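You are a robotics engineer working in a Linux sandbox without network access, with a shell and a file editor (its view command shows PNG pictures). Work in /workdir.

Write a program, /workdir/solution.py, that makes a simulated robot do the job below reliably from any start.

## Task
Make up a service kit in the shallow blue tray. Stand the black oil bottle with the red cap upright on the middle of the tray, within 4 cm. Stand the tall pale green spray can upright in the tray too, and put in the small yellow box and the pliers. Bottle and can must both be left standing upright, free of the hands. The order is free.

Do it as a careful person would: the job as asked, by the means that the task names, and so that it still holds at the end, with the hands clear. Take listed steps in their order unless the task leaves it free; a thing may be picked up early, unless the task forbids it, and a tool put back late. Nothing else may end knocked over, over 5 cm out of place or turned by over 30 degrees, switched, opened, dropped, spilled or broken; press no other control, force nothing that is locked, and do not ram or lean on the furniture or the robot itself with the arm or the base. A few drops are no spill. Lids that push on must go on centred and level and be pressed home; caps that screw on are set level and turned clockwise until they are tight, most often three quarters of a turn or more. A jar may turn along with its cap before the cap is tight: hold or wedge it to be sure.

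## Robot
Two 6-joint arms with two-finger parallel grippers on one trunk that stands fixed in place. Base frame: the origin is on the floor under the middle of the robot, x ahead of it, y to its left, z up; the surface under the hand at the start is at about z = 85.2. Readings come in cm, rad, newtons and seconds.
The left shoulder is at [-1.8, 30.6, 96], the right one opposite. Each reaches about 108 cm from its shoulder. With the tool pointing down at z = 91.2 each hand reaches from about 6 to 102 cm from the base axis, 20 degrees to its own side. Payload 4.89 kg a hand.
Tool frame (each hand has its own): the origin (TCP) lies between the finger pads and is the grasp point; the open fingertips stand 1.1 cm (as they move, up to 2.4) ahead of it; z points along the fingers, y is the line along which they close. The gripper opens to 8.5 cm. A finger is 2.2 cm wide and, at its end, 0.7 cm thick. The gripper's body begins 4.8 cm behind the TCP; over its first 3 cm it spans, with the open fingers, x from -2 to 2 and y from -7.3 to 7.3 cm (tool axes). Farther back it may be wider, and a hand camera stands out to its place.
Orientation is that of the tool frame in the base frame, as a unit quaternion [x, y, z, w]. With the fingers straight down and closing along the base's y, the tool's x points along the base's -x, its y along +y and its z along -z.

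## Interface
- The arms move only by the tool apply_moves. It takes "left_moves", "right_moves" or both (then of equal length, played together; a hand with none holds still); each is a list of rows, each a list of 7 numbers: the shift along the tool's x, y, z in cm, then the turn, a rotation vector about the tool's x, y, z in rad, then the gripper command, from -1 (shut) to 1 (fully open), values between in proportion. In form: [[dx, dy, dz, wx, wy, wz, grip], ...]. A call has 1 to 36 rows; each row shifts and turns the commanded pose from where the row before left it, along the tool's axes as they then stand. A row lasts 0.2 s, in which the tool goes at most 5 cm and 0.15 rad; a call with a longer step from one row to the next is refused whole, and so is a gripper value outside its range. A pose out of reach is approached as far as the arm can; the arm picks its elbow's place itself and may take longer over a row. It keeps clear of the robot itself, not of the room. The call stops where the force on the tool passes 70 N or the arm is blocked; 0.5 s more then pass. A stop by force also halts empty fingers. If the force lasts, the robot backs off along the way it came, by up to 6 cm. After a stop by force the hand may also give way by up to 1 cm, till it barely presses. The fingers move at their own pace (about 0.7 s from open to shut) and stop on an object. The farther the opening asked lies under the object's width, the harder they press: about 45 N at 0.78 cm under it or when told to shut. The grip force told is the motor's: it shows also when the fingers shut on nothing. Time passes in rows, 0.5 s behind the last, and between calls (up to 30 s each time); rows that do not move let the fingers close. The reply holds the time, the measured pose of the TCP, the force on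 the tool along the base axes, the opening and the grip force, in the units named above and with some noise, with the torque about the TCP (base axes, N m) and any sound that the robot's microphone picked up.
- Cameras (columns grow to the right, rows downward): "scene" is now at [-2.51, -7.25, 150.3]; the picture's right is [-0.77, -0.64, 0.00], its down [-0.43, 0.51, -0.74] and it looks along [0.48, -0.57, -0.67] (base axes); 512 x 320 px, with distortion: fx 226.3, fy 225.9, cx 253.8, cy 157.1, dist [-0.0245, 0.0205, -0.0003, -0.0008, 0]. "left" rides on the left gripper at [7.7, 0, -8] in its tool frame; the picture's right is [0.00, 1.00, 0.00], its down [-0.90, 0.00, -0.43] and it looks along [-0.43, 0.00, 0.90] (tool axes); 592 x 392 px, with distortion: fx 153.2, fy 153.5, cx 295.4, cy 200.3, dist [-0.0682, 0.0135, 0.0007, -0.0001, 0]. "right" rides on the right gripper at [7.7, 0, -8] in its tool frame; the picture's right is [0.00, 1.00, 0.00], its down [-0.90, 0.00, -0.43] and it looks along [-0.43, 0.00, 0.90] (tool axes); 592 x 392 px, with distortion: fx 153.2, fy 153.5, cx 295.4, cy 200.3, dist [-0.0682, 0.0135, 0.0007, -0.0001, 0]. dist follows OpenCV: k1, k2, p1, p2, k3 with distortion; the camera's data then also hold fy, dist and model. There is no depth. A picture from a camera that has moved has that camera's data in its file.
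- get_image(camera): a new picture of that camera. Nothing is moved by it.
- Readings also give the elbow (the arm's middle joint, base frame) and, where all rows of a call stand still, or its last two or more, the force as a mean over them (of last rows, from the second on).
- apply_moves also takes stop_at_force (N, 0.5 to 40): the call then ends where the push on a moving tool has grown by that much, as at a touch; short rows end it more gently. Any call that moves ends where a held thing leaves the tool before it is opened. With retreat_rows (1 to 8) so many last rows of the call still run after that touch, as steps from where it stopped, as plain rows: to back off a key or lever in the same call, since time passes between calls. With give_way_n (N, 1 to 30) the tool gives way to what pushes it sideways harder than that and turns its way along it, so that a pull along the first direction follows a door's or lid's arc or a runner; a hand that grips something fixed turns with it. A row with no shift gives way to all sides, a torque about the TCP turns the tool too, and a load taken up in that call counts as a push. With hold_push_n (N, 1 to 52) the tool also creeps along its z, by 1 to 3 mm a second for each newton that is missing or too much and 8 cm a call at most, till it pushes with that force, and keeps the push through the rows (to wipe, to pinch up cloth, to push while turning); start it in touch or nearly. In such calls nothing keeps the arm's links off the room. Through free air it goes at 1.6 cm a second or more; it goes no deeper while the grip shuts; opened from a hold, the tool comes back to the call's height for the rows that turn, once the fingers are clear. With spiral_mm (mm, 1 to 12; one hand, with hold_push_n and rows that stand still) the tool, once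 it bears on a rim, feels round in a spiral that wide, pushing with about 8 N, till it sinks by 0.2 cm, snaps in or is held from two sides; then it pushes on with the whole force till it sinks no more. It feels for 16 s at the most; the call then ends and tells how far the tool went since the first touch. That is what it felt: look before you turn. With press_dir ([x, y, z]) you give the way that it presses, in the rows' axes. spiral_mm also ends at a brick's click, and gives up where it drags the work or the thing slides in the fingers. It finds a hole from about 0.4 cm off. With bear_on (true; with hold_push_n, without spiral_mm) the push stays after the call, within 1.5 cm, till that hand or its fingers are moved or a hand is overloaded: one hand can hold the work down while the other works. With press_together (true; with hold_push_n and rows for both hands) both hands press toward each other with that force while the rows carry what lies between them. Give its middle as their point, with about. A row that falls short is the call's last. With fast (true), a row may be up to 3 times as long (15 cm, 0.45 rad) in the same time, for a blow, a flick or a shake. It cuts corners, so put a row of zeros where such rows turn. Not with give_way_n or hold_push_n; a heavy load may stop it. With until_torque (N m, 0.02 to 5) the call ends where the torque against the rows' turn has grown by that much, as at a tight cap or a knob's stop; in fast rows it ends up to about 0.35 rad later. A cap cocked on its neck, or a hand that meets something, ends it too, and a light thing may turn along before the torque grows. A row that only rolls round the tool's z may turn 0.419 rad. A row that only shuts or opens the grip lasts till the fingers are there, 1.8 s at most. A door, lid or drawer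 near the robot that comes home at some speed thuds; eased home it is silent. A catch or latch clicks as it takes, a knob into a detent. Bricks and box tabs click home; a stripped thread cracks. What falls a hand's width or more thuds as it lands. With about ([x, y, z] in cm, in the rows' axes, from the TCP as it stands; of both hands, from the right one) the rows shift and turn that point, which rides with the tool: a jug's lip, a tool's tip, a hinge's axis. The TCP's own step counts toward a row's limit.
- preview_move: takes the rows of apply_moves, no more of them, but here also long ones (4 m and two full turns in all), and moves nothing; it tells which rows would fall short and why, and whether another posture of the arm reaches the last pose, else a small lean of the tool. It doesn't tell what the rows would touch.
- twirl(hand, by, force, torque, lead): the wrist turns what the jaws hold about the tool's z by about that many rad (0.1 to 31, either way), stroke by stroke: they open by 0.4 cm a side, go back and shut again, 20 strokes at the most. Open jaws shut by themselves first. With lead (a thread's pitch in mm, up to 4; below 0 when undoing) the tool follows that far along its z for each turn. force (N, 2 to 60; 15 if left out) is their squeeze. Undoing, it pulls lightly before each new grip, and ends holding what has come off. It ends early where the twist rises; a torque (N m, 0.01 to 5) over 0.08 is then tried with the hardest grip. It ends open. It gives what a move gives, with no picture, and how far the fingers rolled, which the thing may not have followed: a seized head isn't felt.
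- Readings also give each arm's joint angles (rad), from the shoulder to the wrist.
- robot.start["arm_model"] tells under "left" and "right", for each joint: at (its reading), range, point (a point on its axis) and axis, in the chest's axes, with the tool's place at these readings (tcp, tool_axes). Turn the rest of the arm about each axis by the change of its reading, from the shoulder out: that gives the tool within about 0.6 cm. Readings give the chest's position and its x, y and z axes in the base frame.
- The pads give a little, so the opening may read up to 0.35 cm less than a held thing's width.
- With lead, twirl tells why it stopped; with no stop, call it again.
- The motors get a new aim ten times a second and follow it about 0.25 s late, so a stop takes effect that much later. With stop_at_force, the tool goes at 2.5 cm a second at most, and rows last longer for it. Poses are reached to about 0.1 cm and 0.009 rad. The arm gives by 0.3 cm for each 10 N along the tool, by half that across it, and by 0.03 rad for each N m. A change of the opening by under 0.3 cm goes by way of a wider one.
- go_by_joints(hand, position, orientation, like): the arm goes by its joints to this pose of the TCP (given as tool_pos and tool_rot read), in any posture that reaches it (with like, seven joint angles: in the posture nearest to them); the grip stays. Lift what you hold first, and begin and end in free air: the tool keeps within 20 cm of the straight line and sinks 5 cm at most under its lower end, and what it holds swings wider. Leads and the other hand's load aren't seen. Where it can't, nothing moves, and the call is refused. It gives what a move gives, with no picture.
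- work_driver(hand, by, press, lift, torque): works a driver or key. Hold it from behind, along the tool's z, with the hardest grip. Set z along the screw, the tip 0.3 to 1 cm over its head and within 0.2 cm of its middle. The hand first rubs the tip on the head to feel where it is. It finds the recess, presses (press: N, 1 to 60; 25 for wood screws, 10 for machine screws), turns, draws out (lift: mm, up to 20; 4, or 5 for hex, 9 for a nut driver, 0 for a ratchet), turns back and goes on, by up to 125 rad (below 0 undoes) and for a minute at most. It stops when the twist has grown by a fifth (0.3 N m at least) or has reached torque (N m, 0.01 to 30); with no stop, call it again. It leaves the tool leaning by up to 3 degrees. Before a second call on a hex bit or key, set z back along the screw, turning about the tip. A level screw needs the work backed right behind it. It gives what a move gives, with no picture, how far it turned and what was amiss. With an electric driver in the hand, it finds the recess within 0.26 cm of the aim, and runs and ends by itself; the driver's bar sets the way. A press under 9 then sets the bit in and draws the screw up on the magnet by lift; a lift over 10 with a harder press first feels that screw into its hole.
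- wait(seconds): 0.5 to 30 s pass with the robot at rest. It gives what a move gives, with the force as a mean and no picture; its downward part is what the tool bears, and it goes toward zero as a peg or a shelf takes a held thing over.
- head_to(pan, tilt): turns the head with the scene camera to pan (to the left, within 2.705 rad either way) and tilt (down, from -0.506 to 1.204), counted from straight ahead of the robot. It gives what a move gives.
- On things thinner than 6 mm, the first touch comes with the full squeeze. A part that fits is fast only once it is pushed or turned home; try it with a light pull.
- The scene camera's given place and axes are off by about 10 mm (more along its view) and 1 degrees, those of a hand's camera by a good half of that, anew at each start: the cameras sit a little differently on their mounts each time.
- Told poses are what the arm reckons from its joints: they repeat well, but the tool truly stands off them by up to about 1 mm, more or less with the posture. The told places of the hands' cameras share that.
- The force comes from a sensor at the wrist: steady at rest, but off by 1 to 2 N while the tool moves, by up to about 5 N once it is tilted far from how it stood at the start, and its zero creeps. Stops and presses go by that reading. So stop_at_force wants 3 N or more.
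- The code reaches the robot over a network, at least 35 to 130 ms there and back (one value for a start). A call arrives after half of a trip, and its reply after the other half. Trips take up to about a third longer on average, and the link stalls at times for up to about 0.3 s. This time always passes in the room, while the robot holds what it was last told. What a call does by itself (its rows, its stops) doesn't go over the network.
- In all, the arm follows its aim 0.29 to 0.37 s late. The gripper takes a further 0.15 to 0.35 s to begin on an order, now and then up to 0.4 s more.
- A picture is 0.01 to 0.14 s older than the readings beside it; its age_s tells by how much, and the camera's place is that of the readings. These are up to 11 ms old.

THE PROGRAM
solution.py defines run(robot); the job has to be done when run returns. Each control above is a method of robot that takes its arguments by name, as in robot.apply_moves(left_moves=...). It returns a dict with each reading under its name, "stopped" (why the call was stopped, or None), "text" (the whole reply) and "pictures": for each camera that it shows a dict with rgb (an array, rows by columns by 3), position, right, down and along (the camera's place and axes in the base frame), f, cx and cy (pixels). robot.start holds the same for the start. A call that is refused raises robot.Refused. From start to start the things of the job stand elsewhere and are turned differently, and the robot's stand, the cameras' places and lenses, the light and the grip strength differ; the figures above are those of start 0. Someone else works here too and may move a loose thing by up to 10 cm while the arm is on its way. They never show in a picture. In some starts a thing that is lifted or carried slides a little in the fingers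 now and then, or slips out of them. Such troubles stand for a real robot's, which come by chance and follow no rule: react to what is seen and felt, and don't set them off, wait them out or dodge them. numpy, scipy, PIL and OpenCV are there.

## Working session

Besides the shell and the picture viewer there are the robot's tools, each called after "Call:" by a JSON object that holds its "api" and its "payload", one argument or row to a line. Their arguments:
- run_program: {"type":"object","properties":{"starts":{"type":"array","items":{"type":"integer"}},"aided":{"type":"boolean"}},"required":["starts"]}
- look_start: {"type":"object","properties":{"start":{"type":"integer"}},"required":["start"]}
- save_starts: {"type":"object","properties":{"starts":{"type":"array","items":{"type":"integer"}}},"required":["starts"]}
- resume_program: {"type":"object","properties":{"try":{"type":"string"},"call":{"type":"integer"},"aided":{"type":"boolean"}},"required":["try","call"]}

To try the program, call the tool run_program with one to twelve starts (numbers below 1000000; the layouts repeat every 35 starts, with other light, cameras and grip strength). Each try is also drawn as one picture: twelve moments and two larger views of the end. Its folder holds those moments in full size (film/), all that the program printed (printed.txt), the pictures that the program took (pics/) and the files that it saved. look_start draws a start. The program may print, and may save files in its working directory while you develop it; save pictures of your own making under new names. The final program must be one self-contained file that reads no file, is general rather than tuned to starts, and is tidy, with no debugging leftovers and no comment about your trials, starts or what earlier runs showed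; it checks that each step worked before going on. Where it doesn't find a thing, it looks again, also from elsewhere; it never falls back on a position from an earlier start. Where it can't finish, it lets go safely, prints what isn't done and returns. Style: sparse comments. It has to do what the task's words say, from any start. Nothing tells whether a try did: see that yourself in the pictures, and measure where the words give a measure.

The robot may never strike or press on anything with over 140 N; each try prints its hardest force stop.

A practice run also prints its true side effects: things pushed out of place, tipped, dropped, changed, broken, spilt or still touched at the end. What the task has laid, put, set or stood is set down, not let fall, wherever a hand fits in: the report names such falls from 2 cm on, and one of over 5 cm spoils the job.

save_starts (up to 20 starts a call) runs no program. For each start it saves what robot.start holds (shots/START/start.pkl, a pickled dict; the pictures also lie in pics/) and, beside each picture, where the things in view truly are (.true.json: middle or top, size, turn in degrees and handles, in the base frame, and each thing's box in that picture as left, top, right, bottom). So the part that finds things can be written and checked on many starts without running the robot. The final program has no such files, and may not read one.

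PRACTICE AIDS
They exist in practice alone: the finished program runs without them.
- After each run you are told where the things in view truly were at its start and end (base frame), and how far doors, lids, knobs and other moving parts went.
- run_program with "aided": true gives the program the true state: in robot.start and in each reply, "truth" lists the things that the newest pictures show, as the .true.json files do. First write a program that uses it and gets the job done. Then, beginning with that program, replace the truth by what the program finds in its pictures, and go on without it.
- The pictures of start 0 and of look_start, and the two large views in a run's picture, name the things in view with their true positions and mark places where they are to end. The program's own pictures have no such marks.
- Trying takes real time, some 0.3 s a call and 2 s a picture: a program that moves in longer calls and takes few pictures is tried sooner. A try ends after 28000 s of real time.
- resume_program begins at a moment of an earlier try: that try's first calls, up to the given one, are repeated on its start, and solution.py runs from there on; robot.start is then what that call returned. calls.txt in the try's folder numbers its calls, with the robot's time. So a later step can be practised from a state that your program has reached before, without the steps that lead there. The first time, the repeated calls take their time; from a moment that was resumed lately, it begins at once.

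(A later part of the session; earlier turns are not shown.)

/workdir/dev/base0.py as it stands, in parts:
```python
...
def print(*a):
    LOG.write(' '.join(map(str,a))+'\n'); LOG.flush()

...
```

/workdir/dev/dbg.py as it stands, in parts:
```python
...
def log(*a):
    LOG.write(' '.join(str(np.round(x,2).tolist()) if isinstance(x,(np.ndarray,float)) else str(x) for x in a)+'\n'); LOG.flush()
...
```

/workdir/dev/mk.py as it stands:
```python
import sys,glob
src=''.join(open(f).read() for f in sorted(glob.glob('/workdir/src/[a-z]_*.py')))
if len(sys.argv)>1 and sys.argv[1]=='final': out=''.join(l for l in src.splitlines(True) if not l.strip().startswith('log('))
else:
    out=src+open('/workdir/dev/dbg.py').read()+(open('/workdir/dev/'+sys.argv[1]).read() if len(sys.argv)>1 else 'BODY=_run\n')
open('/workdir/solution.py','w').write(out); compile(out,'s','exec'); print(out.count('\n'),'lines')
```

```bash
cd /workdir && cat src/d_find.py; python dev/mk.py final; python - <<'E'
import ast,re,collections
s=open('/workdir/solution.py').read(); t=ast.parse(s)
names=collections.Counter(re.findall(r'[A-Za-z_]\w*',s))
defs=[n.name for n in ast.walk(t) if isinstance(n,(ast.FunctionDef,ast.ClassDef))]+[x.id for n in ast.walk(t) if isinstance(n,ast.Assign) for y in n.targets for x in ast.walk(y) if isinstance(x,ast.Name)]
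print('unused',sorted({d for d in defs if names[d]<2}))
for f in ast.walk(t):
    if isinstance(f,ast.FunctionDef):
        st={x.id for x in ast.walk(f) if isinstance(x,ast.Name) and isinstance(x.ctx,ast.Store)}|{a.arg for a in f.args.args}; ld={x.id for x in ast.walk(f) if isinstance(x,ast.Name) and isinstance(x.ctx,ast.Load)}
        if st-ld-{'_','self'}: print(f.name,st-ld)
print(max(map(len,s.split('\n'))), 'log(' in s.replace('np.log(',''))
E
```

```text
# ---------------------------------------------------------------- finding things

def dense(outline, n=4):
    return np.linspace(outline, np.roll(outline, -1, 0), n, endpoint=False, axis=1).reshape(-1, outline.shape[-1])


# the convex, coloured parts by which a thing is known
PARTS = {
    "tray": [("blue", np.r_[dense(ring(*TRAY_HALF, TRAY_CORNER, TRAY_HEIGHT - 0.2)), dense(ring(19.2, 11.7, 2.4, 0.1))])],
    "bottle": [("red", drum(1.97, 20.4, 22.6))],
    "can": [("purple", drum(1.33, 21.4, 23.4)), ("green", drum(3.15, 0.3, 18.7))],
    "box": [("yellow", np.array(list(itertools.product((-1.4, 1.4), (-1.4, 1.4), (0, 8.5)))))],
}
CAN_TOP = np.r_[drum(3.2, 18.3, 19.0), drum(1.4, 21.0, 23.6)]
UPRIGHT = standing(0, 0, z=0)
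FALLEN = {name: [Pose(half * np.sin(tilt) * UP, turn([tilt, 0, 0])) for tilt in tilts]
          for name, half, tilts in (("bottle", 2.9, (1.57, 1.45, 1.3, 1.1, 0.85)), ("can", 3.25, (1.57, 1.4)), ("box", 1.4, (1.57,)))}
FALLEN["bottle"].append(standing(0, 0, z=TRAY_HEIGHT))
CAP = np.array([0, 0, 21.5])
SLACK = {"tray": 0.5, "bottle": 0.2, "can": 0.2, "box": 0.2}

Sighting = namedtuple("Sighting", "pose score")


def is_upright(pose):
    return lean_of(pose.R) < 0.5


def lowest_point(name, pose):
    return (apply(pose, BALLS[name][:, :3])[..., 2] - BALLS[name][:, 3]).min(-1)


def main_spot(name, pose):
    """The middle of the thing's largest coloured part."""
    return apply(pose, PARTS[name][-1][1]).mean(0)


def patch_at(view, colour, points):
    """The colour patch that lies where these points show, and the pixels that they should fill."""
    labels, stats, _ = view.patches[colour]
    shape = view.silhouette(points) & view.free
    overlap = np.bincount(labels[shape], minlength=len(stats))
    mine = overlap > 0.3 * np.minimum(stats[:, 4], shape.sum())
    mine[0] = False
    return mine[labels], shape


def edge_rays(view, patch):
    """Rays to the patch's convex edge, without the stretches where the hand or the picture's border cuts it."""
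    contours = cv2.findContours(patch.view(np.uint8), cv2.RETR_EXTERNAL, cv2.CHAIN_APPROX_NONE)[0]
    if not contours:
        return np.zeros((0, 3))
    x, y = np.concatenate(contours)[:, 0].T
    rays = unit(view.camera.rays[y, x])
    on_edge = (outside_by(rays, rays) > -2.0 / view.camera.matrix[0, 0]) & view.inner[y, x]
    return rays[on_edge][::max(1, on_edge.sum() // 50)]


def outside_by(rays, points):
    """The angle by which each ray passes outside the points' convex outline."""
    ahead = points[:, 2] > 0.15 * np.linalg.norm(points, axis=1)
    points = points[ahead] if ahead.sum() > 5 else points
    flat = np.c_[points[:, :2] / np.maximum(points[:, 2:], 0.1 * np.linalg.norm(points, axis=1, keepdims=True)), np.ones(len(points))]
    hull = flat[cv2.convexHull(np.float32(flat[:, :2]), returnPoints=False)[:, 0]]
    return (rays @ unit(np.cross(np.roll(hull, -1, 0), hull)).T).max(1)


def agreement(name, pose, view, combine=np.mean):
    """How well the picture shows the thing at this pose, and what share of it is in sight."""
    scores, shares = [], []
    for colour, points in PARTS[name]:
        points = apply(pose, points)
        patch, shape = patch_at(view, colour, points)
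        if colour == "green":
            shape &= patch | ~(view.silhouette(apply(pose, CAN_TOP)) | view.masks["purple"])
        if shape.sum() > 12:
            scores.append((patch & shape).sum() / (patch | shape).sum())
        shares.append(view.sample(view.logs, points)[1].mean() * (shape.sum() > 12))
    return (combine(scores) if scores else 0.0), np.mean(shares)


def edge_match(name, pose, view):
    """How well the patch's edge lies on the thing's outline. What falls short of it may be hidden, and doesn't count."""
    colour, points = PARTS[name][0]
    points = apply(pose, points)
    rays, local = edge_rays(view, patch_at(view, colour, points)[0]), view.local(points)
    misses = (outside_by(rays, local) - 0.005) * np.linalg.norm(local.mean(0))
    hits = 3 + (np.abs(misses) < 0.7).sum()
    return hits / (hits + 4 * (misses > 1.0).sum())


def displacement(name, one, other):
    """How far the thing's outline has moved between two poses."""
    points = PARTS[name][-1][1]
    return np.linalg.norm(apply(one, points)[:, None] - apply(other, points), axis=-1).min(1).max()


ON_LEVEL, ANY_WAY = np.eye(6)[[0, 1, 5]], np.eye(6)


def fit(name, pose, views, rounds=2, ways=ON_LEVEL, about=None, trust=0.02):
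    """Moves the thing in these ways (rows of shift and turn) till its outlines lie on the patches' edges."""
    for scale in SLACK[name] * np.array([6.0, 2.0, 1.0])[-rounds:]:
        edges = [(view, points, edge_rays(view, patch_at(view, colour, apply(pose, points))[0]))
                 for view in views for colour, points in PARTS[name]]
        edges = [edge for edge in edges if len(edge[2]) > 5]
        middle = apply(pose, PARTS[name][0][1]).mean(0) if about is None else about

        def moved(by):
            by = by[1:] @ ways
            R = turn(by[3:] / 10)
            return Pose(middle + by[:3] + R @ (pose.p - middle), R @ pose.R)

        def misses(by):
            out, there, blur = [trust * by[1:], 0.3 * by[:1]], moved(by), 0.005 + 0.005 * by[0]
            for view, points, rays in edges:
                local = view.local(apply(there, points))
                out.append((outside_by(rays, local) - blur) * np.linalg.norm(local.mean(0)))
            return np.concatenate(out)

        pose = moved(optimize.least_squares(misses, np.zeros(1 + len(ways)), loss="cauchy", f_scale=scale,
                                            jac=slopes(misses), max_nfev=12, ftol=1e-3).x)
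    return pose


def slopes(function, step=0.02):
    return lambda x: (np.array([function(x + d) for d in step * np.eye(len(x))]) - function(x)).T / step


def guesses(name, view, rest, level):
    """A pose for each patch that has about the size of one of the thing's parts."""
    for colour, points in PARTS[name]:
        middle = apply(rest, points).mean(0)
        _, stats, centres = view.patches[colour]
        for area, centre in zip(stats[1:, 4], centres[1:]):
            if area < 10:
                continue
            spot = view.on_level(centre, level(BENCH * UP) + middle[2])
            if np.linalg.norm(spot - view.pose.p) > 160:
                continue
            options = []
            for yaw in np.arange(12) * np.pi / 6:
                pose = compose(standing(*(spot - turn_z(yaw) @ middle)[:2], yaw, level(spot)), rest)
                shape = view.silhouette(apply(pose, points)) & view.free
                if not 0.2 < area / (shape.sum() + 1) < 2.2:
                    break
                options.append((agreement(name, pose, view)[0], yaw, pose))
                if is_upright(rest) and (name in ("bottle", "can") or yaw > 2.5):
                    break
            if options:
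                yield max(options)[2]


def sightings(name, view, level, where, fallen):
    for rest in [UPRIGHT] + (FALLEN.get(name, []) if fallen else []):
        for pose in guesses(name, view, rest, level):
            if where(main_spot(name, pose)):
                pose = fit(name, pose, [view], rounds=3)
                score, share = agreement(name, pose, view)
                if score > 0.4 and share > 0.3 and where(main_spot(name, pose)):
                    yield pose


def locate(name, views, level, where, fallen=False):
    """The pose that the views agree on best, or None."""
    found = [pose for view in views for pose in sightings(name, view, level, where, fallen)]
    if not found:
        return None
    table = np.array([[agreement(name, pose, view) for view in views] for pose in found])
    best = np.argmax(((table[..., 0] ** 2 - 0.1) * table[..., 1]).sum(1))
    backers = [view for view, (score, share) in zip(views, table[best]) if score > 0.3 and share > 0.2]
    on_foot = is_upright(found[best]) and found[best].p[2] < BENCH + 1
    pose = fit(name, found[best], backers, ways=ON_LEVEL if on_foot or len(backers) < 2 else ANY_WAY)
    log("backers", name, len(backers), table[best, :, 0])
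    scores = np.array([agreement(name, pose, view) for view in views])
    return Sighting(turned_bottle(pose, views) if name == "bottle" else pose, (scores[:, 0] * scores[:, 1]).sum())


def turned_bottle(pose, views):
    """Turns the bottle about its cap till its pale labels and black sides are where the pictures show them."""
    pairs = []
    for side, half, low, high in ((1, 4.5, 2.5, 11.3), (-1, 4.7, 6.2, 15.3)):
        edges = [(x, z, 0, out) for x in np.linspace(-3.6, 3.6, 5) for z, out in ((low, -1.0), (high, 1.0))]
        edges += [(s * half, z, s * 0.5, 0) for s in (-1, 1) for z in np.linspace(low + 1, high - 1, 4)]
        pairs += [[(x - dx, side * 2.7, z - dz), (x + dx, side * 2.7, z + dz), (0, side, 0)] for x, z, dx, dz in edges]
    on, off, normals = np.array(pairs).transpose(1, 0, 2)
    black = np.array([(s * x, y, z) for s in (-1, 1) for x, z in ((4.9, 15), (3.8, 17)) for y in (-1.7, 0, 1.7)])
    cap, tilts = pose.p + pose.R @ CAP, np.eye(3)[None]
    if cap[2] < BENCH + 19:
        tilts = np.array([turn([tilt, 0, 0]) @ turn_z(roll) for tilt in np.arange(0.45, 1.8, 0.07) for roll in np.arange(4) * np.pi / 2])
        tilts = tilts[np.argsort(np.abs(lowest_point("bottle", Pose(cap - tilts @ CAP, tilts)) - BENCH - 1.5))[:16]]
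    R = (turn_z(np.arange(120) * np.pi / 60) @ tilts[:, None]).reshape(-1, 3, 3)
    poses = Pose(cap - R @ CAP, R)
    on, off, black, normals = apply(poses, on), apply(poses, off), apply(poses, black), normals @ np.swapaxes(poses.R, 1, 2)
    total = np.zeros(len(R))
    for view in views:
        (pale, seen), (dark, seen_too), (body, seen_body) = (view.sample(view.logs, points) for points in (on, off, black))
        facing = np.clip((unit(view.pose.p - on) * normals).sum(-1) * 5, 0, 1) * seen * seen_too
        total += (facing * np.clip(pale[..., 0] - dark[..., 0], -0.3, 0.8)).sum(1)
        total -= (seen_body * np.clip(body.max(-1) - np.log(70), 0, 0.4)).sum(1)
    log("labels", total.max() / len(views), np.sort(total.reshape(-1, 120).max(0))[[-1, -10, -20]])
    return nth(poses, np.argmax(ndimage.gaussian_filter1d(total.reshape(-1, 120), 1.0, mode="wrap")))


SLEEVES = [np.array([[-4.8, 2.1], [-5.7, 2.45], [-6.6, 2.7], [-7.5, 2.9], [-8.4, 3.05], [-9.2, 3.05], [-10, 2.95]]),
           np.c_[np.linspace(-3.8, -8.5, 7), np.linspace(-1.7, -1.9, 7)]]
HEAD = np.array([(x, y) for x in (-0.6, 0.3, 1.2, 2.1) for y in (-0.6, 0, 0.6)] + [(3, 0), (3.8, 0)])
HEAD_FLANKS = np.array([(x, y) for x in (-0.6, 0.7, 2, 3.3) for y in (-1.7, 1.7)] + [(5.2, 0), (-2, 0)])
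OVERTURNED = Pose(1.2 * UP, turn([np.pi, 0, 0]))


def stencils(spread):
    """For each sleeve and the head: the map to look in, points on it and points beside it."""
    out = []
    for sleeve, angle in zip(SLEEVES, (-spread / 2, spread / 2)):
        R = turn_z(angle)[:2, :2]
        out.append((0, sleeve @ R.T, np.r_[sleeve + [0, 1.2], sleeve - [0, 1.2]] @ R.T))
    return out + [(1, HEAD, HEAD_FLANKS)]


def pliers_maps(views, grid, in_tray):
    """How much each cell stands out from its ground like a blue sleeve and like the steel head."""
    maps = []
    for view in views:
        logs, seen = view.sample(view.logs, grid)
        blue, light = logs[..., 2] - logs[..., 0], logs.mean(-1)
        blue, light = (a - cv2.medianBlur(np.uint8(np.clip(a * 60 + shift, 0, 255)), 17) / 60 + shift / 60
                       for a, shift in ((blue, 100), (light, -100)))
        pair = np.clip(np.where(in_tray, [-light, -blue], [blue, light]) / 0.35, 0, 1)
        maps.append(np.float32(np.where(seen & (unit(view.pose.p - grid)[..., 2] > 0.45), pair, np.nan)))
    maps = np.sort(maps, 0)
    count = np.isfinite(maps).sum(0)
    return np.nan_to_num(np.take_along_axis(maps, np.array([(count - 1) // 2, count // 2]), 0).mean(0))


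def locate_pliers(views, level, middle, half, step=0.3):
    grid = level_grid(middle, half + 12, step, BENCH)
    grid[..., 2] = level(grid) + 0.7
    maps = pliers_maps(views, grid, grid[..., 2] > BENCH + 0.9)
    rough = np.array([cv2.GaussianBlur(layer, (0, 0), 0.8) for layer in maps])

    def score(sample, yaw, side, spread):
        R = turn_z(yaw)[:2, :2] * [1, side] / step
        one, other, head = (sample(layer, on @ R.T) - sample(layer, off @ R.T) for layer, on, off in stencils(spread))
        return np.minimum(one, other) + 0.25 * (one + other) + 0.5 * head - 0.2 * abs(spread)

    pad = int(12 / step)
    size = len(grid) - 2 * pad

    def everywhere(layer, offsets):
        return sum(rough[layer, i:i + size, j:j + size] for i, j in pad + np.rint(offsets).astype(int)) / len(offsets)

    peaks = []
    for yaw, side, spread in itertools.product(np.arange(60) * np.pi / 30, (1, -1), (0, 0.22, 0.44)):
        scores = score(everywhere, yaw, side, spread)
        peaks.append((scores.max(), *(pad + np.array(np.unravel_index(scores.argmax(), scores.shape))), yaw * 20, spread * 10, side))

    def polish(start, side):
        def cost(x):
            return -score(lambda layer, at: ndimage.map_coordinates(maps[layer], (x[:2] + at).T, order=1).mean(),
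                          x[2] / 20, side, np.clip(x[3] / 10, 0, 0.56))
        best = optimize.minimize(cost, start, method="Nelder-Mead",
                                 options=dict(initial_simplex=start + np.eye(5, 4), xatol=0.05, fatol=0.002))
        return (-best.fun, *best.x[:3], side)

    value, i, j, yaw, side = max(polish(np.array(peak[1:5]), peak[5]) for peak in sorted(peaks)[-5:])
    spot = grid[0, 0] + [i * step, j * step, 0]
    return Sighting(compose(standing(*spot[:2], yaw / 20, level(spot)), UPRIGHT if side > 0 else OVERTURNED), value)


def slip_of(name, pose, view):
    """The way in which the held thing shows to have slid down from this pose, and the box to have swung; or None."""
    middle = apply(pose, np.array([MIDDLE[name]]))[0]
    swings = turn(np.outer((0, -0.2, 0.2, -0.38, 0.38) if name == "box" else [0], view.tool.R[:, 1]))
    slips = [[Pose(middle - R @ middle - drop * UP, R) for drop in np.arange(0, 4.1, 0.25)] for R in swings]
    scores = np.array([[agreement(name, compose(slip, pose), view)[0] for slip in row] for row in slips])
    scores[0, :2] += 0.04
    scores[1:] -= 0.11
    swing, drop = np.unravel_index(scores.argmax(), scores.shape)
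    log("slide", name, swing, drop / 4, scores.max(), scores[0, :2].max())
    return slips[swing][drop] if scores.max() > 0.35 and (swing or drop > 1) else None


def trailing_foot(view, way, floor):
    """How far the held can's foot shows to trail, once it has been dragged along this way."""
    options, inward = [], unit(view.tool.R[:, 2] * [1, 1, 0])
    for lean, shift in itertools.product(np.arange(0, 0.6, 0.04), np.arange(-3, 1.1, 0.4)):
        R, held_at = turn(lean * unit(np.cross(UP, way))), view.tool.p + shift * inward
        down = -R[:, 2] * (held_at[2] - floor - 3.2 * np.sin(lean)) / R[2, 2]
        patches = [patch_at(view, colour, apply(Pose(held_at + down, R), points)) for colour, points in PARTS["can"]]
        overlap = sum((patch & shape).sum() / max((patch | shape).sum(), 1500) for patch, shape in patches)
        options.append((overlap - 0.04 * abs(shift) - 0.1 * lean, *down[:2], 0.0))
    log("trail", np.array(max(options)))
    return np.array(max(options)[1:])
1764 lines
unused []
add {'empty', 'solid'}
144 False
```

Call:
{"api": "run_program", "payload": {
  "starts": [212,213,214,215,216,217,218,219,220,221]
}}

```text
start 212: the program ran to its end; ended at 325 s after 186 calls; force stops 0; side effects: none; picture: runs/049_start212/film.png
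truly, at the start (base frame, cm): motor oil bottle middle [50.0, -26.0, 96.3], turned 90.0 degrees; blue tray top [31.0, -56.5, 85.6], turned 90.0 degrees; parts cleaner can middle [69.9, -71.1, 95.7], turned -165.0 degrees; yellow spark plug box middle [40.8, -24.9, 89.4], turned 72.0 degrees; blue parts tray middle [31.0, -56.5, 87.1], turned 90.0 degrees; blue pliers middle [73.3, -57.2, 85.7], turned 0.0 degrees; lid middle [50.0, -26.0, 106.7], turned 90.0 degrees; sliding vice jaw middle [63.0, -19.3, 96.0], slid to 0.8 (shut 0.0, open 8.0); vice handle middle [61.6, -10.0, 86.3], turned to 576.0 degrees (shut 0.0, open 5760.0); oily rag middle [59.1, -46.2, 89.5], turned 130.0 degrees
truly, at the end (base frame, cm): motor oil bottle middle [30.9, -56.5, 96.7], turned -14.0 degrees; blue tray top [31.0, -56.5, 85.6], turned 90.0 degrees; parts cleaner can middle [36.3, -68.5, 96.1], turned -177.0 degrees; yellow spark plug box middle [37.7, -44.6, 89.8], turned 16.0 degrees; blue parts tray middle [31.0, -56.5, 87.1], turned 90.0 degrees; blue pliers middle [26.6, -46.4, 86.1], turned 115.0 degrees; spray button middle [36.3, -68.5, 108.0], slid to -0.0 (shut 0.0, open 0.3); lid middle [30.9, -56.5, 107.1], turned -14.0 degrees
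truly, parts that move: sliding vice jaw slides from 0 (shut) to 80 (open) mm: 8 at the start, 8 to 8 on the way, 8 at the end; vice handle turns from 0 (shut) to 5760 (open) degrees: 576 at the start, 576 to 576 on the way, 576 at the end; spray button slides from 0 (shut) to 3 (open) mm: -0 at the start, -0 to -0 on the way, -0 at the end; pliers handle turns from 0 (shut) to 32 (open) degrees: -0 at the start, -0 to -0 on the way, -0 at the end; kick-start lever turns from 0 (shut) to 95 (open) degrees: -0 at the start, -0 to -0 on the way, -0 at the end
Trying again: the pliers moved.
The kit is complete.

start 213: the program ran to its end; ended at 258 s after 161 calls; force stops 0; side effects: none; picture: runs/049_start213/film.png
truly, at the start (base frame, cm): motor oil bottle middle [50.0, -31.0, 96.3], turned 90.0 degrees; blue tray top [34.0, -53.3, 85.6], turned 92.0 degrees; parts cleaner can middle [74.2, -76.0, 95.7], turned 35.0 degrees; yellow spark plug box middle [34.2, -23.9, 89.4], turned -124.0 degrees; blue parts tray middle [34.0, -53.3, 87.1], turned 92.0 degrees; blue pliers middle [73.0, -55.0, 85.7], turned -180.0 degrees; lid middle [50.0, -31.0, 106.7], turned 90.0 degrees; oily rag middle [59.1, -51.2, 89.5], turned 130.0 degrees; spray button middle [74.2, -76.0, 107.6], slid to -0.0 (shut 0.0, open 0.3); sliding vice jaw middle [63.0, -24.3, 96.0], slid to 0.8 (shut 0.0, open 8.0); pliers handle middle [71.4, -56.7, 85.7], turned to -0.0 degrees (shut 0.0, open 32.0); vice handle middle [61.6, -15.0, 86.3], turned to 576.0 degrees (shut 0.0, open 5760.0)
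truly, at the end (base frame, cm): motor oil bottle middle [34.1, -53.1, 96.7], turned -13.0 degrees; blue tray top [34.0, -53.3, 85.6], turned 92.0 degrees; parts cleaner can middle [32.1, -67.0, 96.1], turned 6.0 degrees; yellow spark plug box middle [39.5, -66.7, 89.8], turned -118.0 degrees; blue parts tray middle [34.0, -53.3, 87.1], turned 92.0 degrees; blue pliers middle [33.2, -41.8, 86.1], turned -124.0 degrees; spray button middle [32.1, -67.0, 108.0], slid to -0.0 (shut 0.0, open 0.3); lid middle [34.1, -53.1, 107.1], turned -13.0 degrees
truly, parts that move: spray button slides from 0 (shut) to 3 (open) mm: -0 at the start, -0 to -0 on the way, -0 at the end; sliding vice jaw slides from 0 (shut) to 80 (open) mm: 8 at the start, 8 to 8 on the way, 8 at the end; pliers handle turns from 0 (shut) to 32 (open) degrees: -0 at the start, -0 to -0 on the way, -0 at the end; vice handle turns from 0 (shut) to 5760 (open) degrees: 576 at the start, 576 to 576 on the way, 576 at the end
The kit is complete.

start 214: the program ran to its end; ended at 226 s after 158 calls; force stops 0; side effects: none; picture: runs/049_start214/film.png
truly, at the start (base frame, cm): motor oil bottle middle [50.0, -36.0, 96.3], turned 90.0 degrees; blue tray top [34.0, -58.3, 85.6], turned 92.0 degrees; parts cleaner can middle [57.7, -80.2, 95.7], turned 98.0 degrees; yellow spark plug box middle [38.1, -30.4, 89.4], turned -22.0 degrees; blue parts tray middle [34.0, -58.3, 87.1], turned 92.0 degrees; blue pliers middle [73.0, -60.0, 85.7], turned -180.0 degrees; lid middle [50.0, -36.0, 106.7], turned 90.0 degrees; spray button middle [57.7, -80.2, 107.6], slid to -0.0 (shut 0.0, open 0.3); sliding vice jaw middle [63.0, -29.3, 96.0], slid to 0.8 (shut 0.0, open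 8.0); vice handle middle [61.6, -20.0, 86.3], turned to 576.0 degrees (shut 0.0, open 5760.0); oily rag middle [59.1, -56.2, 89.5], turned 130.0 degrees; pliers handle middle [71.4, -61.7, 85.7], turned to -0.0 degrees (shut 0.0, open 32.0)
truly, at the end (base frame, cm): motor oil bottle middle [33.9, -58.1, 96.7], turned 168.0 degrees; blue tray top [34.0, -58.3, 85.6], turned 92.0 degrees; parts cleaner can middle [39.4, -70.3, 96.1], turned 63.0 degrees; yellow spark plug box middle [38.6, -44.6, 89.8], turned -59.0 degrees; blue parts tray middle [34.0, -58.3, 87.1], turned 92.0 degrees; blue pliers middle [33.6, -47.0, 86.1], turned -140.0 degrees; spray button middle [39.4, -70.3, 108.0], slid to -0.0 (shut 0.0, open 0.3); lid middle [33.9, -58.1, 107.1], turned 168.0 degrees
truly, parts that move: spray button slides from 0 (shut) to 3 (open) mm: -0 at the start, -0 to -0 on the way, -0 at the end; sliding vice jaw slides from 0 (shut) to 80 (open) mm: 8 at the start, 8 to 8 on the way, 8 at the end; vice handle turns from 0 (shut) to 5760 (open) degrees: 576 at the start, 576 to 576 on the way, 576 at the end; pliers handle turns from 0 (shut) to 32 (open) degrees: -0 at the start, -0 to -0 on the way, -0 at the end
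The kit is complete.

start 215: the program ran to its end; ended at 367 s after 244 calls; force stops 0; side effects: none; picture: runs/049_start215/film.png
truly, at the start (base frame, cm): motor oil bottle middle [40.9, -28.2, 96.3], turned -76.0 degrees; blue tray top [34.9, -66.2, 85.6], turned -89.0 degrees; parts cleaner can middle [62.0, -73.3, 95.7], turned -138.0 degrees; yellow spark plug box middle [32.5, -36.7, 89.4], turned 178.0 degrees; blue parts tray middle [34.9, -66.2, 87.1], turned -89.0 degrees; blue pliers middle [73.0, -55.0, 85.7], turned -180.0 degrees; spray button middle [62.0, -73.3, 107.6], slid to -0.0 (shut 0.0, open 0.3); lid middle [40.9, -28.2, 106.7], turned -76.0 degrees; oily rag middle [59.1, -51.2, 89.5], turned 130.0 degrees; sliding vice jaw middle [63.0, -24.3, 96.0], slid to 0.8 (shut 0.0, open 8.0); vice handle middle [61.6, -15.0, 86.3], turned to 576.0 degrees (shut 0.0, open 5760.0); pliers handle middle [71.4, -56.7, 85.7], turned to -0.0 degrees (shut 0.0, open 32.0)
truly, at the end (base frame, cm): motor oil bottle middle [35.1, -66.1, 96.7], turned -134.0 degrees; blue tray top [34.9, -66.2, 85.6], turned -89.0 degrees; parts cleaner can middle [40.2, -78.1, 96.1], turned 170.0 degrees; yellow spark plug box middle [30.2, -78.2, 89.8], turned -104.0 degrees; blue parts tray middle [34.9, -66.2, 87.1], turned -89.0 degrees; blue pliers middle [37.6, -55.1, 86.1], turned 40.0 degrees; spray button middle [40.2, -78.1, 108.0], slid to -0.0 (shut 0.0, open 0.3); lid middle [35.1, -66.1, 107.1], turned -134.0 degrees; oily rag middle [59.1, -51.2, 89.5], turned 130.0 degrees
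truly, parts that move: spray button slides from 0 (shut) to 3 (open) mm: -0 at the start, -0 to -0 on the way, -0 at the end; sliding vice jaw slides from 0 (shut) to 80 (open) mm: 8 at the start, 8 to 8 on the way, 8 at the end; vice handle turns from 0 (shut) to 5760 (open) degrees: 576 at the start, 576 to 576 on the way, 576 at the end; pliers handle turns from 0 (shut) to 32 (open) degrees: -0 at the start, -0 to -0 on the way, -0 at the end
Trying again: the pliers slipped out.
Trying again: the pliers slipped out.
Trying again: the pliers slipped out.
The kit is complete.

start 216: the program ran to its end; ended at 263 s after 169 calls; force stops 0; side effects: none; picture: runs/049_start216/film.png
truly, at the start (base frame, cm): motor oil bottle middle [47.4, -29.3, 96.3], turned -155.0 degrees; blue tray top [30.0, -57.3, 85.6], turned 98.0 degrees; parts cleaner can middle [67.7, -74.3, 95.7], turned 1.0 degrees; yellow spark plug box middle [41.5, -20.2, 89.4], turned 128.0 degrees; blue parts tray middle [30.0, -57.3, 87.1], turned 98.0 degrees; blue pliers middle [67.7, -62.8, 85.7], turned -117.0 degrees; lid middle [47.4, -29.3, 106.7], turned -155.0 degrees; sliding vice jaw middle [63.0, -19.3, 96.0], slid to 0.8 (shut 0.0, open 8.0); vice handle middle [61.6, -10.0, 86.3], turned to 576.0 degrees (shut 0.0, open 5760.0); oily rag middle [59.1, -46.2, 89.5], turned 130.0 degrees
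truly, at the end (base frame, cm): motor oil bottle middle [31.6, -57.1, 96.7], turned 159.0 degrees; blue tray top [30.0, -57.3, 85.6], turned 98.0 degrees; parts cleaner can middle [36.7, -68.5, 96.1], turned -2.0 degrees; yellow spark plug box middle [20.6, -43.4, 89.8], turned -7.0 degrees; blue parts tray middle [30.0, -57.3, 87.1], turned 98.0 degrees; blue pliers middle [30.0, -44.2, 86.1], turned -133.0 degrees; spray button middle [36.7, -68.5, 108.0], slid to -0.0 (shut 0.0, open 0.3); lid middle [31.6, -57.1, 107.1], turned 159.0 degrees; oily rag middle [59.1, -46.2, 89.5], turned 130.0 degrees
truly, parts that move: sliding vice jaw slides from 0 (shut) to 80 (open) mm: 8 at the start, 8 to 8 on the way, 8 at the end; vice handle turns from 0 (shut) to 5760 (open) degrees: 576 at the start, 576 to 576 on the way, 576 at the end; spray button slides from 0 (shut) to 3 (open) mm: -0 at the start, -0 to -0 on the way, -0 at the end; pliers handle turns from 0 (shut) to 32 (open) degrees: -0 at the start, -0 to -0 on the way, 0 at the end
The kit is complete.

start 217: the program ran to its end; ended at 276 s after 166 calls; force stops 0; side effects: none; picture: runs/049_start217/film.png
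truly, at the start (base frame, cm): motor oil bottle middle [50.0, -26.0, 96.3], turned 90.0 degrees; blue tray top [34.0, -48.3, 85.6], turned 92.0 degrees; parts cleaner can middle [69.0, -68.5, 95.7], turned 77.0 degrees; yellow spark plug box middle [29.6, -18.4, 89.4], turned -70.0 degrees; blue parts tray middle [34.0, -48.3, 87.1], turned 92.0 degrees; blue pliers middle [71.8, -59.0, 85.7], turned -86.0 degrees; lid middle [50.0, -26.0, 106.7], turned 90.0 degrees; sliding vice jaw middle [63.0, -19.3, 96.0], slid to 0.8 (shut 0.0, open 8.0); oily rag middle [59.1, -46.2, 89.5], turned 130.0 degrees; vice handle middle [61.6, -10.0, 86.3], turned to 576.0 degrees (shut 0.0, open 5760.0); spray button middle [69.0, -68.5, 107.6], slid to -0.0 (shut 0.0, open 0.3); pliers handle middle [73.6, -60.5, 85.7], turned to -0.0 degrees (shut 0.0, open 32.0)
truly, at the end (base frame, cm): motor oil bottle middle [33.9, -48.3, 96.7], turned -13.0 degrees; blue tray top [34.0, -48.3, 85.6], turned 92.0 degrees; parts cleaner can middle [31.8, -60.4, 96.1], turned 66.0 degrees; yellow spark plug box middle [39.4, -61.7, 89.8], turned -118.0 degrees; blue parts tray middle [34.0, -48.3, 87.1], turned 92.0 degrees; blue pliers middle [33.2, -36.9, 86.1], turned -139.0 degrees; lid middle [33.9, -48.3, 107.1], turned -13.0 degrees; spray button middle [31.8, -60.4, 108.0], slid to -0.0 (shut 0.0, open 0.3); oily rag middle [59.1, -46.2, 89.5], turned 130.0 degrees
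truly, parts that move: sliding vice jaw slides from 0 (shut) to 80 (open) mm: 8 at the start, 8 to 8 on the way, 8 at the end; vice handle turns from 0 (shut) to 5760 (open) degrees: 576 at the start, 576 to 576 on the way, 576 at the end; spray button slides from 0 (shut) to 3 (open) mm: -0 at the start, -0 to -0 on the way, -0 at the end; pliers handle turns from 0 (shut) to 32 (open) degrees: -0 at the start, -0 to -0 on the way, -0 at the end
The kit is complete.

start 218: the program ran to its end; ended at 248 s after 172 calls; force stops 0; side effects: none; picture: runs/049_start218/film.png
truly, at the start (base frame, cm): motor oil bottle middle [48.4, -28.1, 96.3], turned -177.0 degrees; blue tray top [34.0, -53.3, 85.6], turned 92.0 degrees; parts cleaner can middle [59.3, -68.6, 95.7], turned 179.0 degrees; yellow spark plug box middle [37.1, -26.6, 89.4], turned -34.0 degrees; blue parts tray middle [34.0, -53.3, 87.1], turned 92.0 degrees; blue pliers middle [73.0, -55.0, 85.7], turned -180.0 degrees; lid middle [48.4, -28.1, 106.7], turned -177.0 degrees; sliding vice jaw middle [63.0, -24.3, 96.0], slid to 0.8 (shut 0.0, open 8.0); vice handle middle [61.6, -15.0, 86.3], turned to 576.0 degrees (shut 0.0, open 5760.0); oily rag middle [59.1, -51.2, 89.5], turned 130.0 degrees
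truly, at the end (base frame, cm): motor oil bottle middle [34.1, -53.1, 96.7], turned -161.0 degrees; blue tray top [34.0, -53.3, 85.6], turned 92.0 degrees; parts cleaner can middle [39.1, -65.2, 96.1], turned 162.0 degrees; yellow spark plug box middle [26.4, -40.1, 89.8], turned -149.0 degrees; blue parts tray middle [34.0, -53.3, 87.1], turned 92.0 degrees; blue pliers middle [34.2, -43.4, 86.1], turned 71.0 degrees; spray button middle [39.1, -65.2, 108.0], slid to -0.0 (shut 0.0, open 0.3); lid middle [34.1, -53.1, 107.1], turned -161.0 degrees; oily rag middle [59.1, -51.2, 89.5], turned 130.0 degrees
truly, parts that move: sliding vice jaw slides from 0 (shut) to 80 (open) mm: 8 at the start, 8 to 8 on the way, 8 at the end; vice handle turns from 0 (shut) to 5760 (open) degrees: 576 at the start, 576 to 576 on the way, 576 at the end; spray button slides from 0 (shut) to 3 (open) mm: -0 at the start, -0 to -0 on the way, -0 at the end; pliers handle turns from 0 (shut) to 32 (open) degrees: -0 at the start, -0 to -0 on the way, -0 at the end
The kit is complete.

start 219: the program ran to its end; ended at 308 s after 189 calls; force stops 0; side effects: none; picture: runs/049_start219/film.png
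truly, at the start (base frame, cm): motor oil bottle middle [34.4, -44.9, 96.3], turned -72.0 degrees; blue tray top [34.3, -74.7, 85.6], turned -88.0 degrees; parts cleaner can middle [55.1, -80.0, 95.7], turned 148.0 degrees; yellow spark plug box middle [32.0, -28.9, 89.4], turned -65.0 degrees; blue parts tray middle [34.3, -74.7, 87.1], turned -88.0 degrees; blue pliers middle [73.0, -60.0, 85.7], turned -180.0 degrees; lid middle [34.4, -44.9, 106.7], turned -72.0 degrees; sliding vice jaw middle [63.0, -29.3, 96.0], slid to 0.8 (shut 0.0, open 8.0); oily rag middle [59.1, -56.2, 89.5], turned 130.0 degrees; spray button middle [55.1, -80.0, 107.6], slid to -0.0 (shut 0.0, open 0.3)
truly, at the end (base frame, cm): motor oil bottle middle [34.4, -74.4, 96.7], turned -148.0 degrees; blue tray top [34.3, -74.7, 85.6], turned -88.0 degrees; parts cleaner can middle [29.8, -86.7, 96.1], turned 125.0 degrees; yellow spark plug box middle [37.7, -88.2, 89.8], turned -13.0 degrees; blue parts tray middle [34.3, -74.7, 87.1], turned -88.0 degrees; blue pliers middle [34.8, -64.6, 86.1], turned 71.0 degrees; lid middle [34.4, -74.4, 107.1], turned -148.0 degrees; spray button middle [29.8, -86.7, 108.0], slid to -0.0 (shut 0.0, open 0.3); oily rag middle [59.1, -56.2, 89.5], turned 130.0 degrees
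truly, parts that move: sliding vice jaw slides from 0 (shut) to 80 (open) mm: 8 at the start, 8 to 8 on the way, 8 at the end; spray button slides from 0 (shut) to 3 (open) mm: -0 at the start, -0 to -0 on the way, -0 at the end; vice handle turns from 0 (shut) to 5760 (open) degrees: 576 at the start, 576 to 576 on the way, 576 at the end; pliers handle turns from 0 (shut) to 32 (open) degrees: -0 at the start, -0 to -0 on the way, -0 at the end
Trying again: the pliers slipped out.
The kit is complete.

start 220: the program ran to its end; ended at 356 s after 237 calls; force stops 0; side effects: none; picture: runs/049_start220/film.png
truly, at the start (base frame, cm): motor oil bottle middle [47.6, -29.9, 96.3], turned 17.0 degrees; blue tray top [34.0, -58.3, 85.6], turned 92.0 degrees; parts cleaner can middle [60.6, -70.9, 95.7], turned -137.0 degrees; yellow spark plug box middle [35.3, -30.6, 89.4], turned -74.0 degrees; blue parts tray middle [34.0, -58.3, 87.1], turned 92.0 degrees; blue pliers middle [74.1, -79.0, 85.7], turned -5.0 degrees; lid middle [47.6, -29.9, 106.7], turned 17.0 degrees; spray button middle [60.6, -70.9, 107.6], slid to -0.0 (shut 0.0, open 0.3); sliding vice jaw middle [63.0, -29.3, 96.0], slid to 0.8 (shut 0.0, open 8.0); oily rag middle [59.1, -56.2, 89.5], turned 130.0 degrees; vice handle middle [61.6, -20.0, 86.3], turned to 576.0 degrees (shut 0.0, open 5760.0)
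truly, at the end (base frame, cm): motor oil bottle middle [33.8, -57.9, 96.7], turned -11.0 degrees; blue tray top [34.0, -58.3, 85.6], turned 92.0 degrees; parts cleaner can middle [41.5, -71.4, 96.1], turned -170.0 degrees; yellow spark plug box middle [34.1, -70.7, 89.8], turned -133.0 degrees; blue parts tray middle [34.0, -58.3, 87.1], turned 92.0 degrees; blue pliers middle [34.7, -48.3, 86.1], turned 70.0 degrees; spray button middle [41.5, -71.4, 108.0], slid to -0.0 (shut 0.0, open 0.3); lid middle [33.8, -57.9, 107.1], turned -11.0 degrees; oily rag middle [59.1, -56.2, 89.5], turned 130.0 degrees
truly, parts that move: spray button slides from 0 (shut) to 3 (open) mm: -0 at the start, -0 to -0 on the way, -0 at the end; sliding vice jaw slides from 0 (shut) to 80 (open) mm: 8 at the start, 8 to 8 on the way, 8 at the end; vice handle turns from 0 (shut) to 5760 (open) degrees: 576 at the start, 576 to 576 on the way, 576 at the end; pliers handle turns from 0 (shut) to 32 (open) degrees: -0 at the start, -0 to 0.1 on the way, -0 at the end
Trying again: the pliers slipped out.
Trying again: the pliers slipped out.
The kit is complete.

start 221: the program ran to its end; ended at 237 s after 162 calls; force stops 0; side effects: none; picture: runs/049_start221/film.png
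truly, at the start (base frame, cm): motor oil bottle middle [50.0, -26.0, 96.3], turned 90.0 degrees; blue tray top [34.0, -48.3, 85.6], turned 92.0 degrees; parts cleaner can middle [59.5, -76.7, 95.7], turned 30.0 degrees; yellow spark plug box middle [37.9, -21.1, 89.4], turned -170.0 degrees; blue parts tray middle [34.0, -48.3, 87.1], turned 92.0 degrees; blue pliers middle [73.0, -50.0, 85.7], turned -180.0 degrees; lid middle [50.0, -26.0, 106.7], turned 90.0 degrees; sliding vice jaw middle [63.0, -19.3, 96.0], slid to 0.8 (shut 0.0, open 8.0); vice handle middle [61.6, -10.0, 86.3], turned to 576.0 degrees (shut 0.0, open 5760.0); spray button middle [59.5, -76.7, 107.6], slid to -0.0 (shut 0.0, open 0.3); oily rag middle [59.1, -46.2, 89.5], turned 130.0 degrees; pliers handle middle [71.4, -51.7, 85.7], turned to -0.0 degrees (shut 0.0, open 32.0)
truly, at the end (base frame, cm): motor oil bottle middle [34.0, -48.3, 96.7], turned 167.0 degrees; blue tray top [34.0, -48.3, 85.6], turned 92.0 degrees; parts cleaner can middle [39.4, -60.4, 96.1], turned 23.0 degrees; yellow spark plug box middle [38.5, -34.6, 89.8], turned 137.0 degrees; blue parts tray middle [34.0, -48.3, 87.1], turned 92.0 degrees; blue pliers middle [33.5, -36.9, 86.1], turned -139.0 degrees; spray button middle [39.4, -60.4, 108.0], slid to -0.0 (shut 0.0, open 0.3); lid middle [34.0, -48.3, 107.1], turned 167.0 degrees; oily rag middle [59.1, -46.2, 89.5], turned 130.0 degrees
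truly, parts that move: sliding vice jaw slides from 0 (shut) to 80 (open) mm: 8 at the start, 8 to 8 on the way, 8 at the end; vice handle turns from 0 (shut) to 5760 (open) degrees: 576 at the start, 576 to 576 on the way, 576 at the end; spray button slides from 0 (shut) to 3 (open) mm: -0 at the start, -0 to -0 on the way, -0 at the end; pliers handle turns from 0 (shut) to 32 (open) degrees: -0 at the start, -0 to -0 on the way, -0 at the end
The kit is complete.
```

```bash
cd /workdir && cp solution.py tmp/solution_049.py && cp -r src tmp/src_049 && ls runs/049_start215 runs/049_start215/film | head -30; python - <<'E'
import cv2,numpy as np,glob
ims=[cv2.imread(f'runs/049_start{s}/film.png')[600:,:640] for s in range(212,222)]
ims=[cv2.resize(i,(480,300),interpolation=cv2.INTER_AREA) for i in ims]
ims2=[cv2.resize(cv2.imread(f'runs/049_start{s}/film.png')[600:,640:],(480,300),interpolation=cv2.INTER_AREA) for s in range(212,222)]
cv2.imwrite('tmp/a.png',np.vstack([np.hstack(ims2[:4]),np.hstack(ims2[4:8]),np.hstack(ims2[8:]+ims[3:5])]))
E
```

```text
runs/049_start215:
calls.txt
film
film.png
pics
printed.txt
solution.py

runs/049_start215/film:
00_0s.png
01_18s.png
02_46s.png
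03_86s.png
04_101s.png
05_125s.png
06_150s.png
07_181s.png
08_214s.png
09_270s.png
10_318s.png
11_367s.png
```

View /workdir/tmp/a.png

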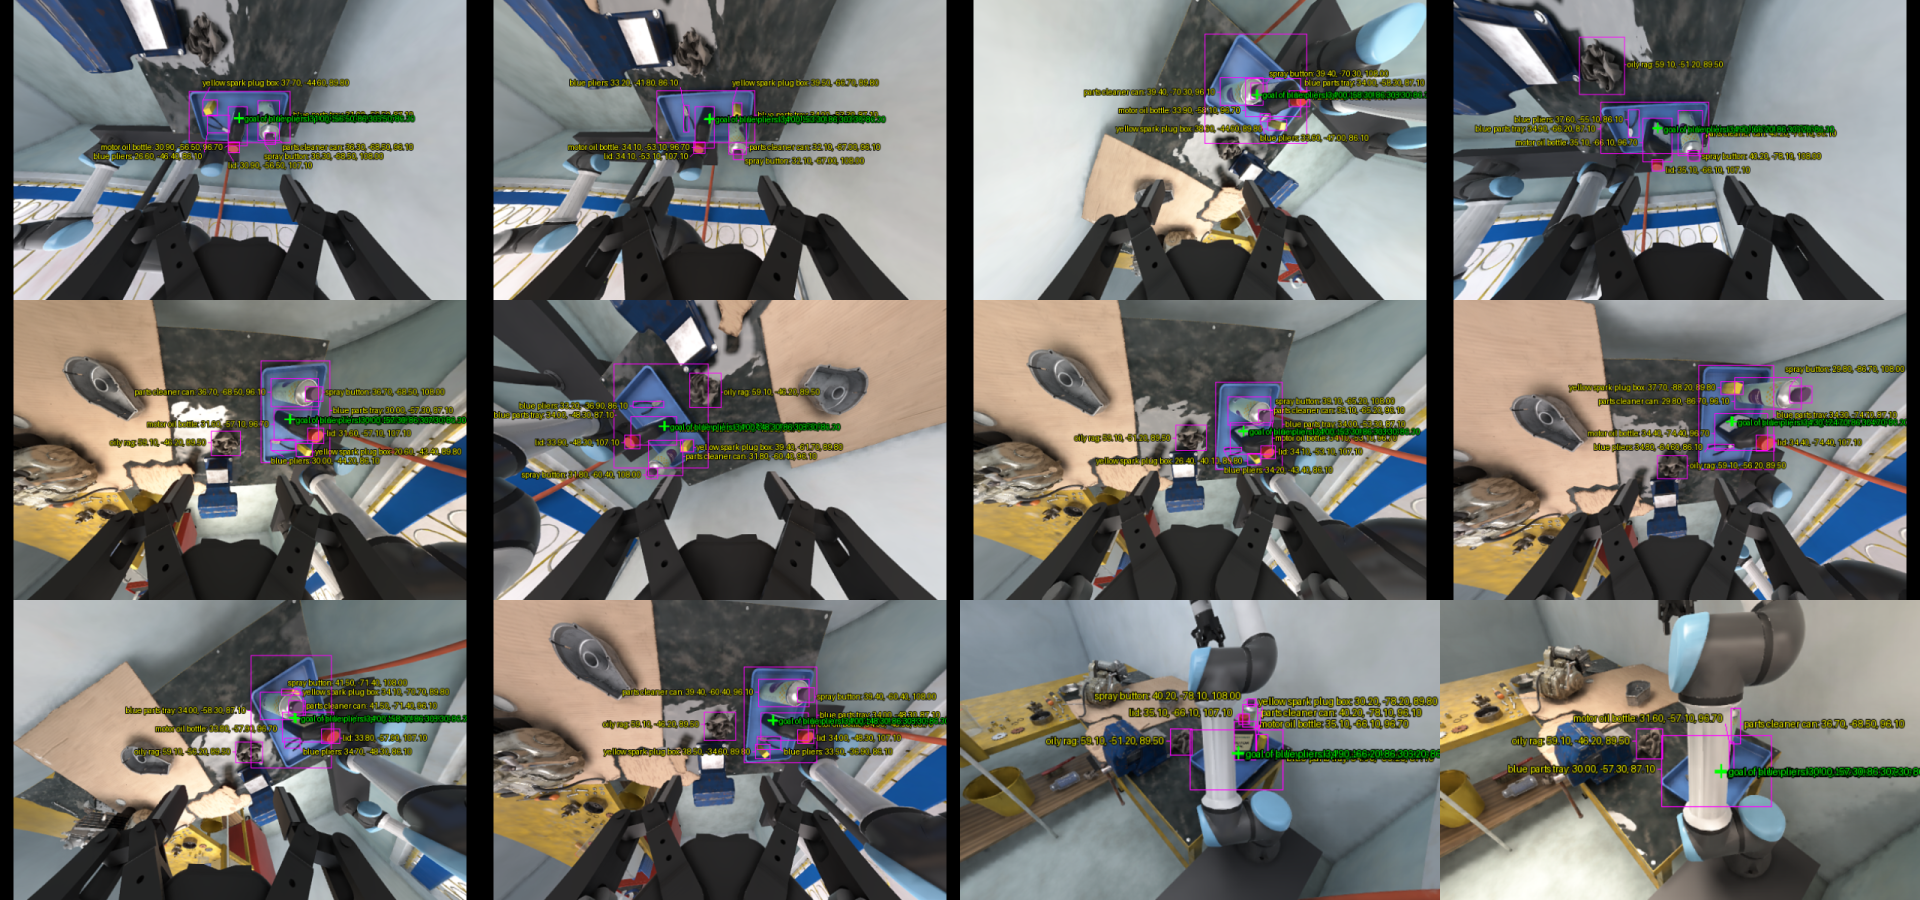

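```bash
cd /workdir && cmp solution.py tmp/solution_049.py && echo same && wc -l solution.py && ls runs | tail -12 && for s in 215 219 220; do d=$(ls -d runs/049_*$s* 2>/dev/null | head -1); echo "== $d"; ls $d; cat $d/printed.txt | head -40; done
```

```text
same
1764 solution.py
048_start56
048_start63
049_start212
049_start213
049_start214
049_start215
049_start216
049_start217
049_start218
049_start219
049_start220
049_start221
== runs/049_start215
calls.txt
film
film.png
pics
printed.txt
solution.py
Trying again: the pliers slipped out.
Trying again: the pliers slipped out.
Trying again: the pliers slipped out.
The kit is complete.
== runs/049_start219
calls.txt
film
film.png
pics
printed.txt
solution.py
Trying again: the pliers slipped out.
The kit is complete.
== runs/049_start220
calls.txt
film
film.png
pics
printed.txt
solution.py
Trying again: the pliers slipped out.
Trying again: the pliers slipped out.
The kit is complete.
```

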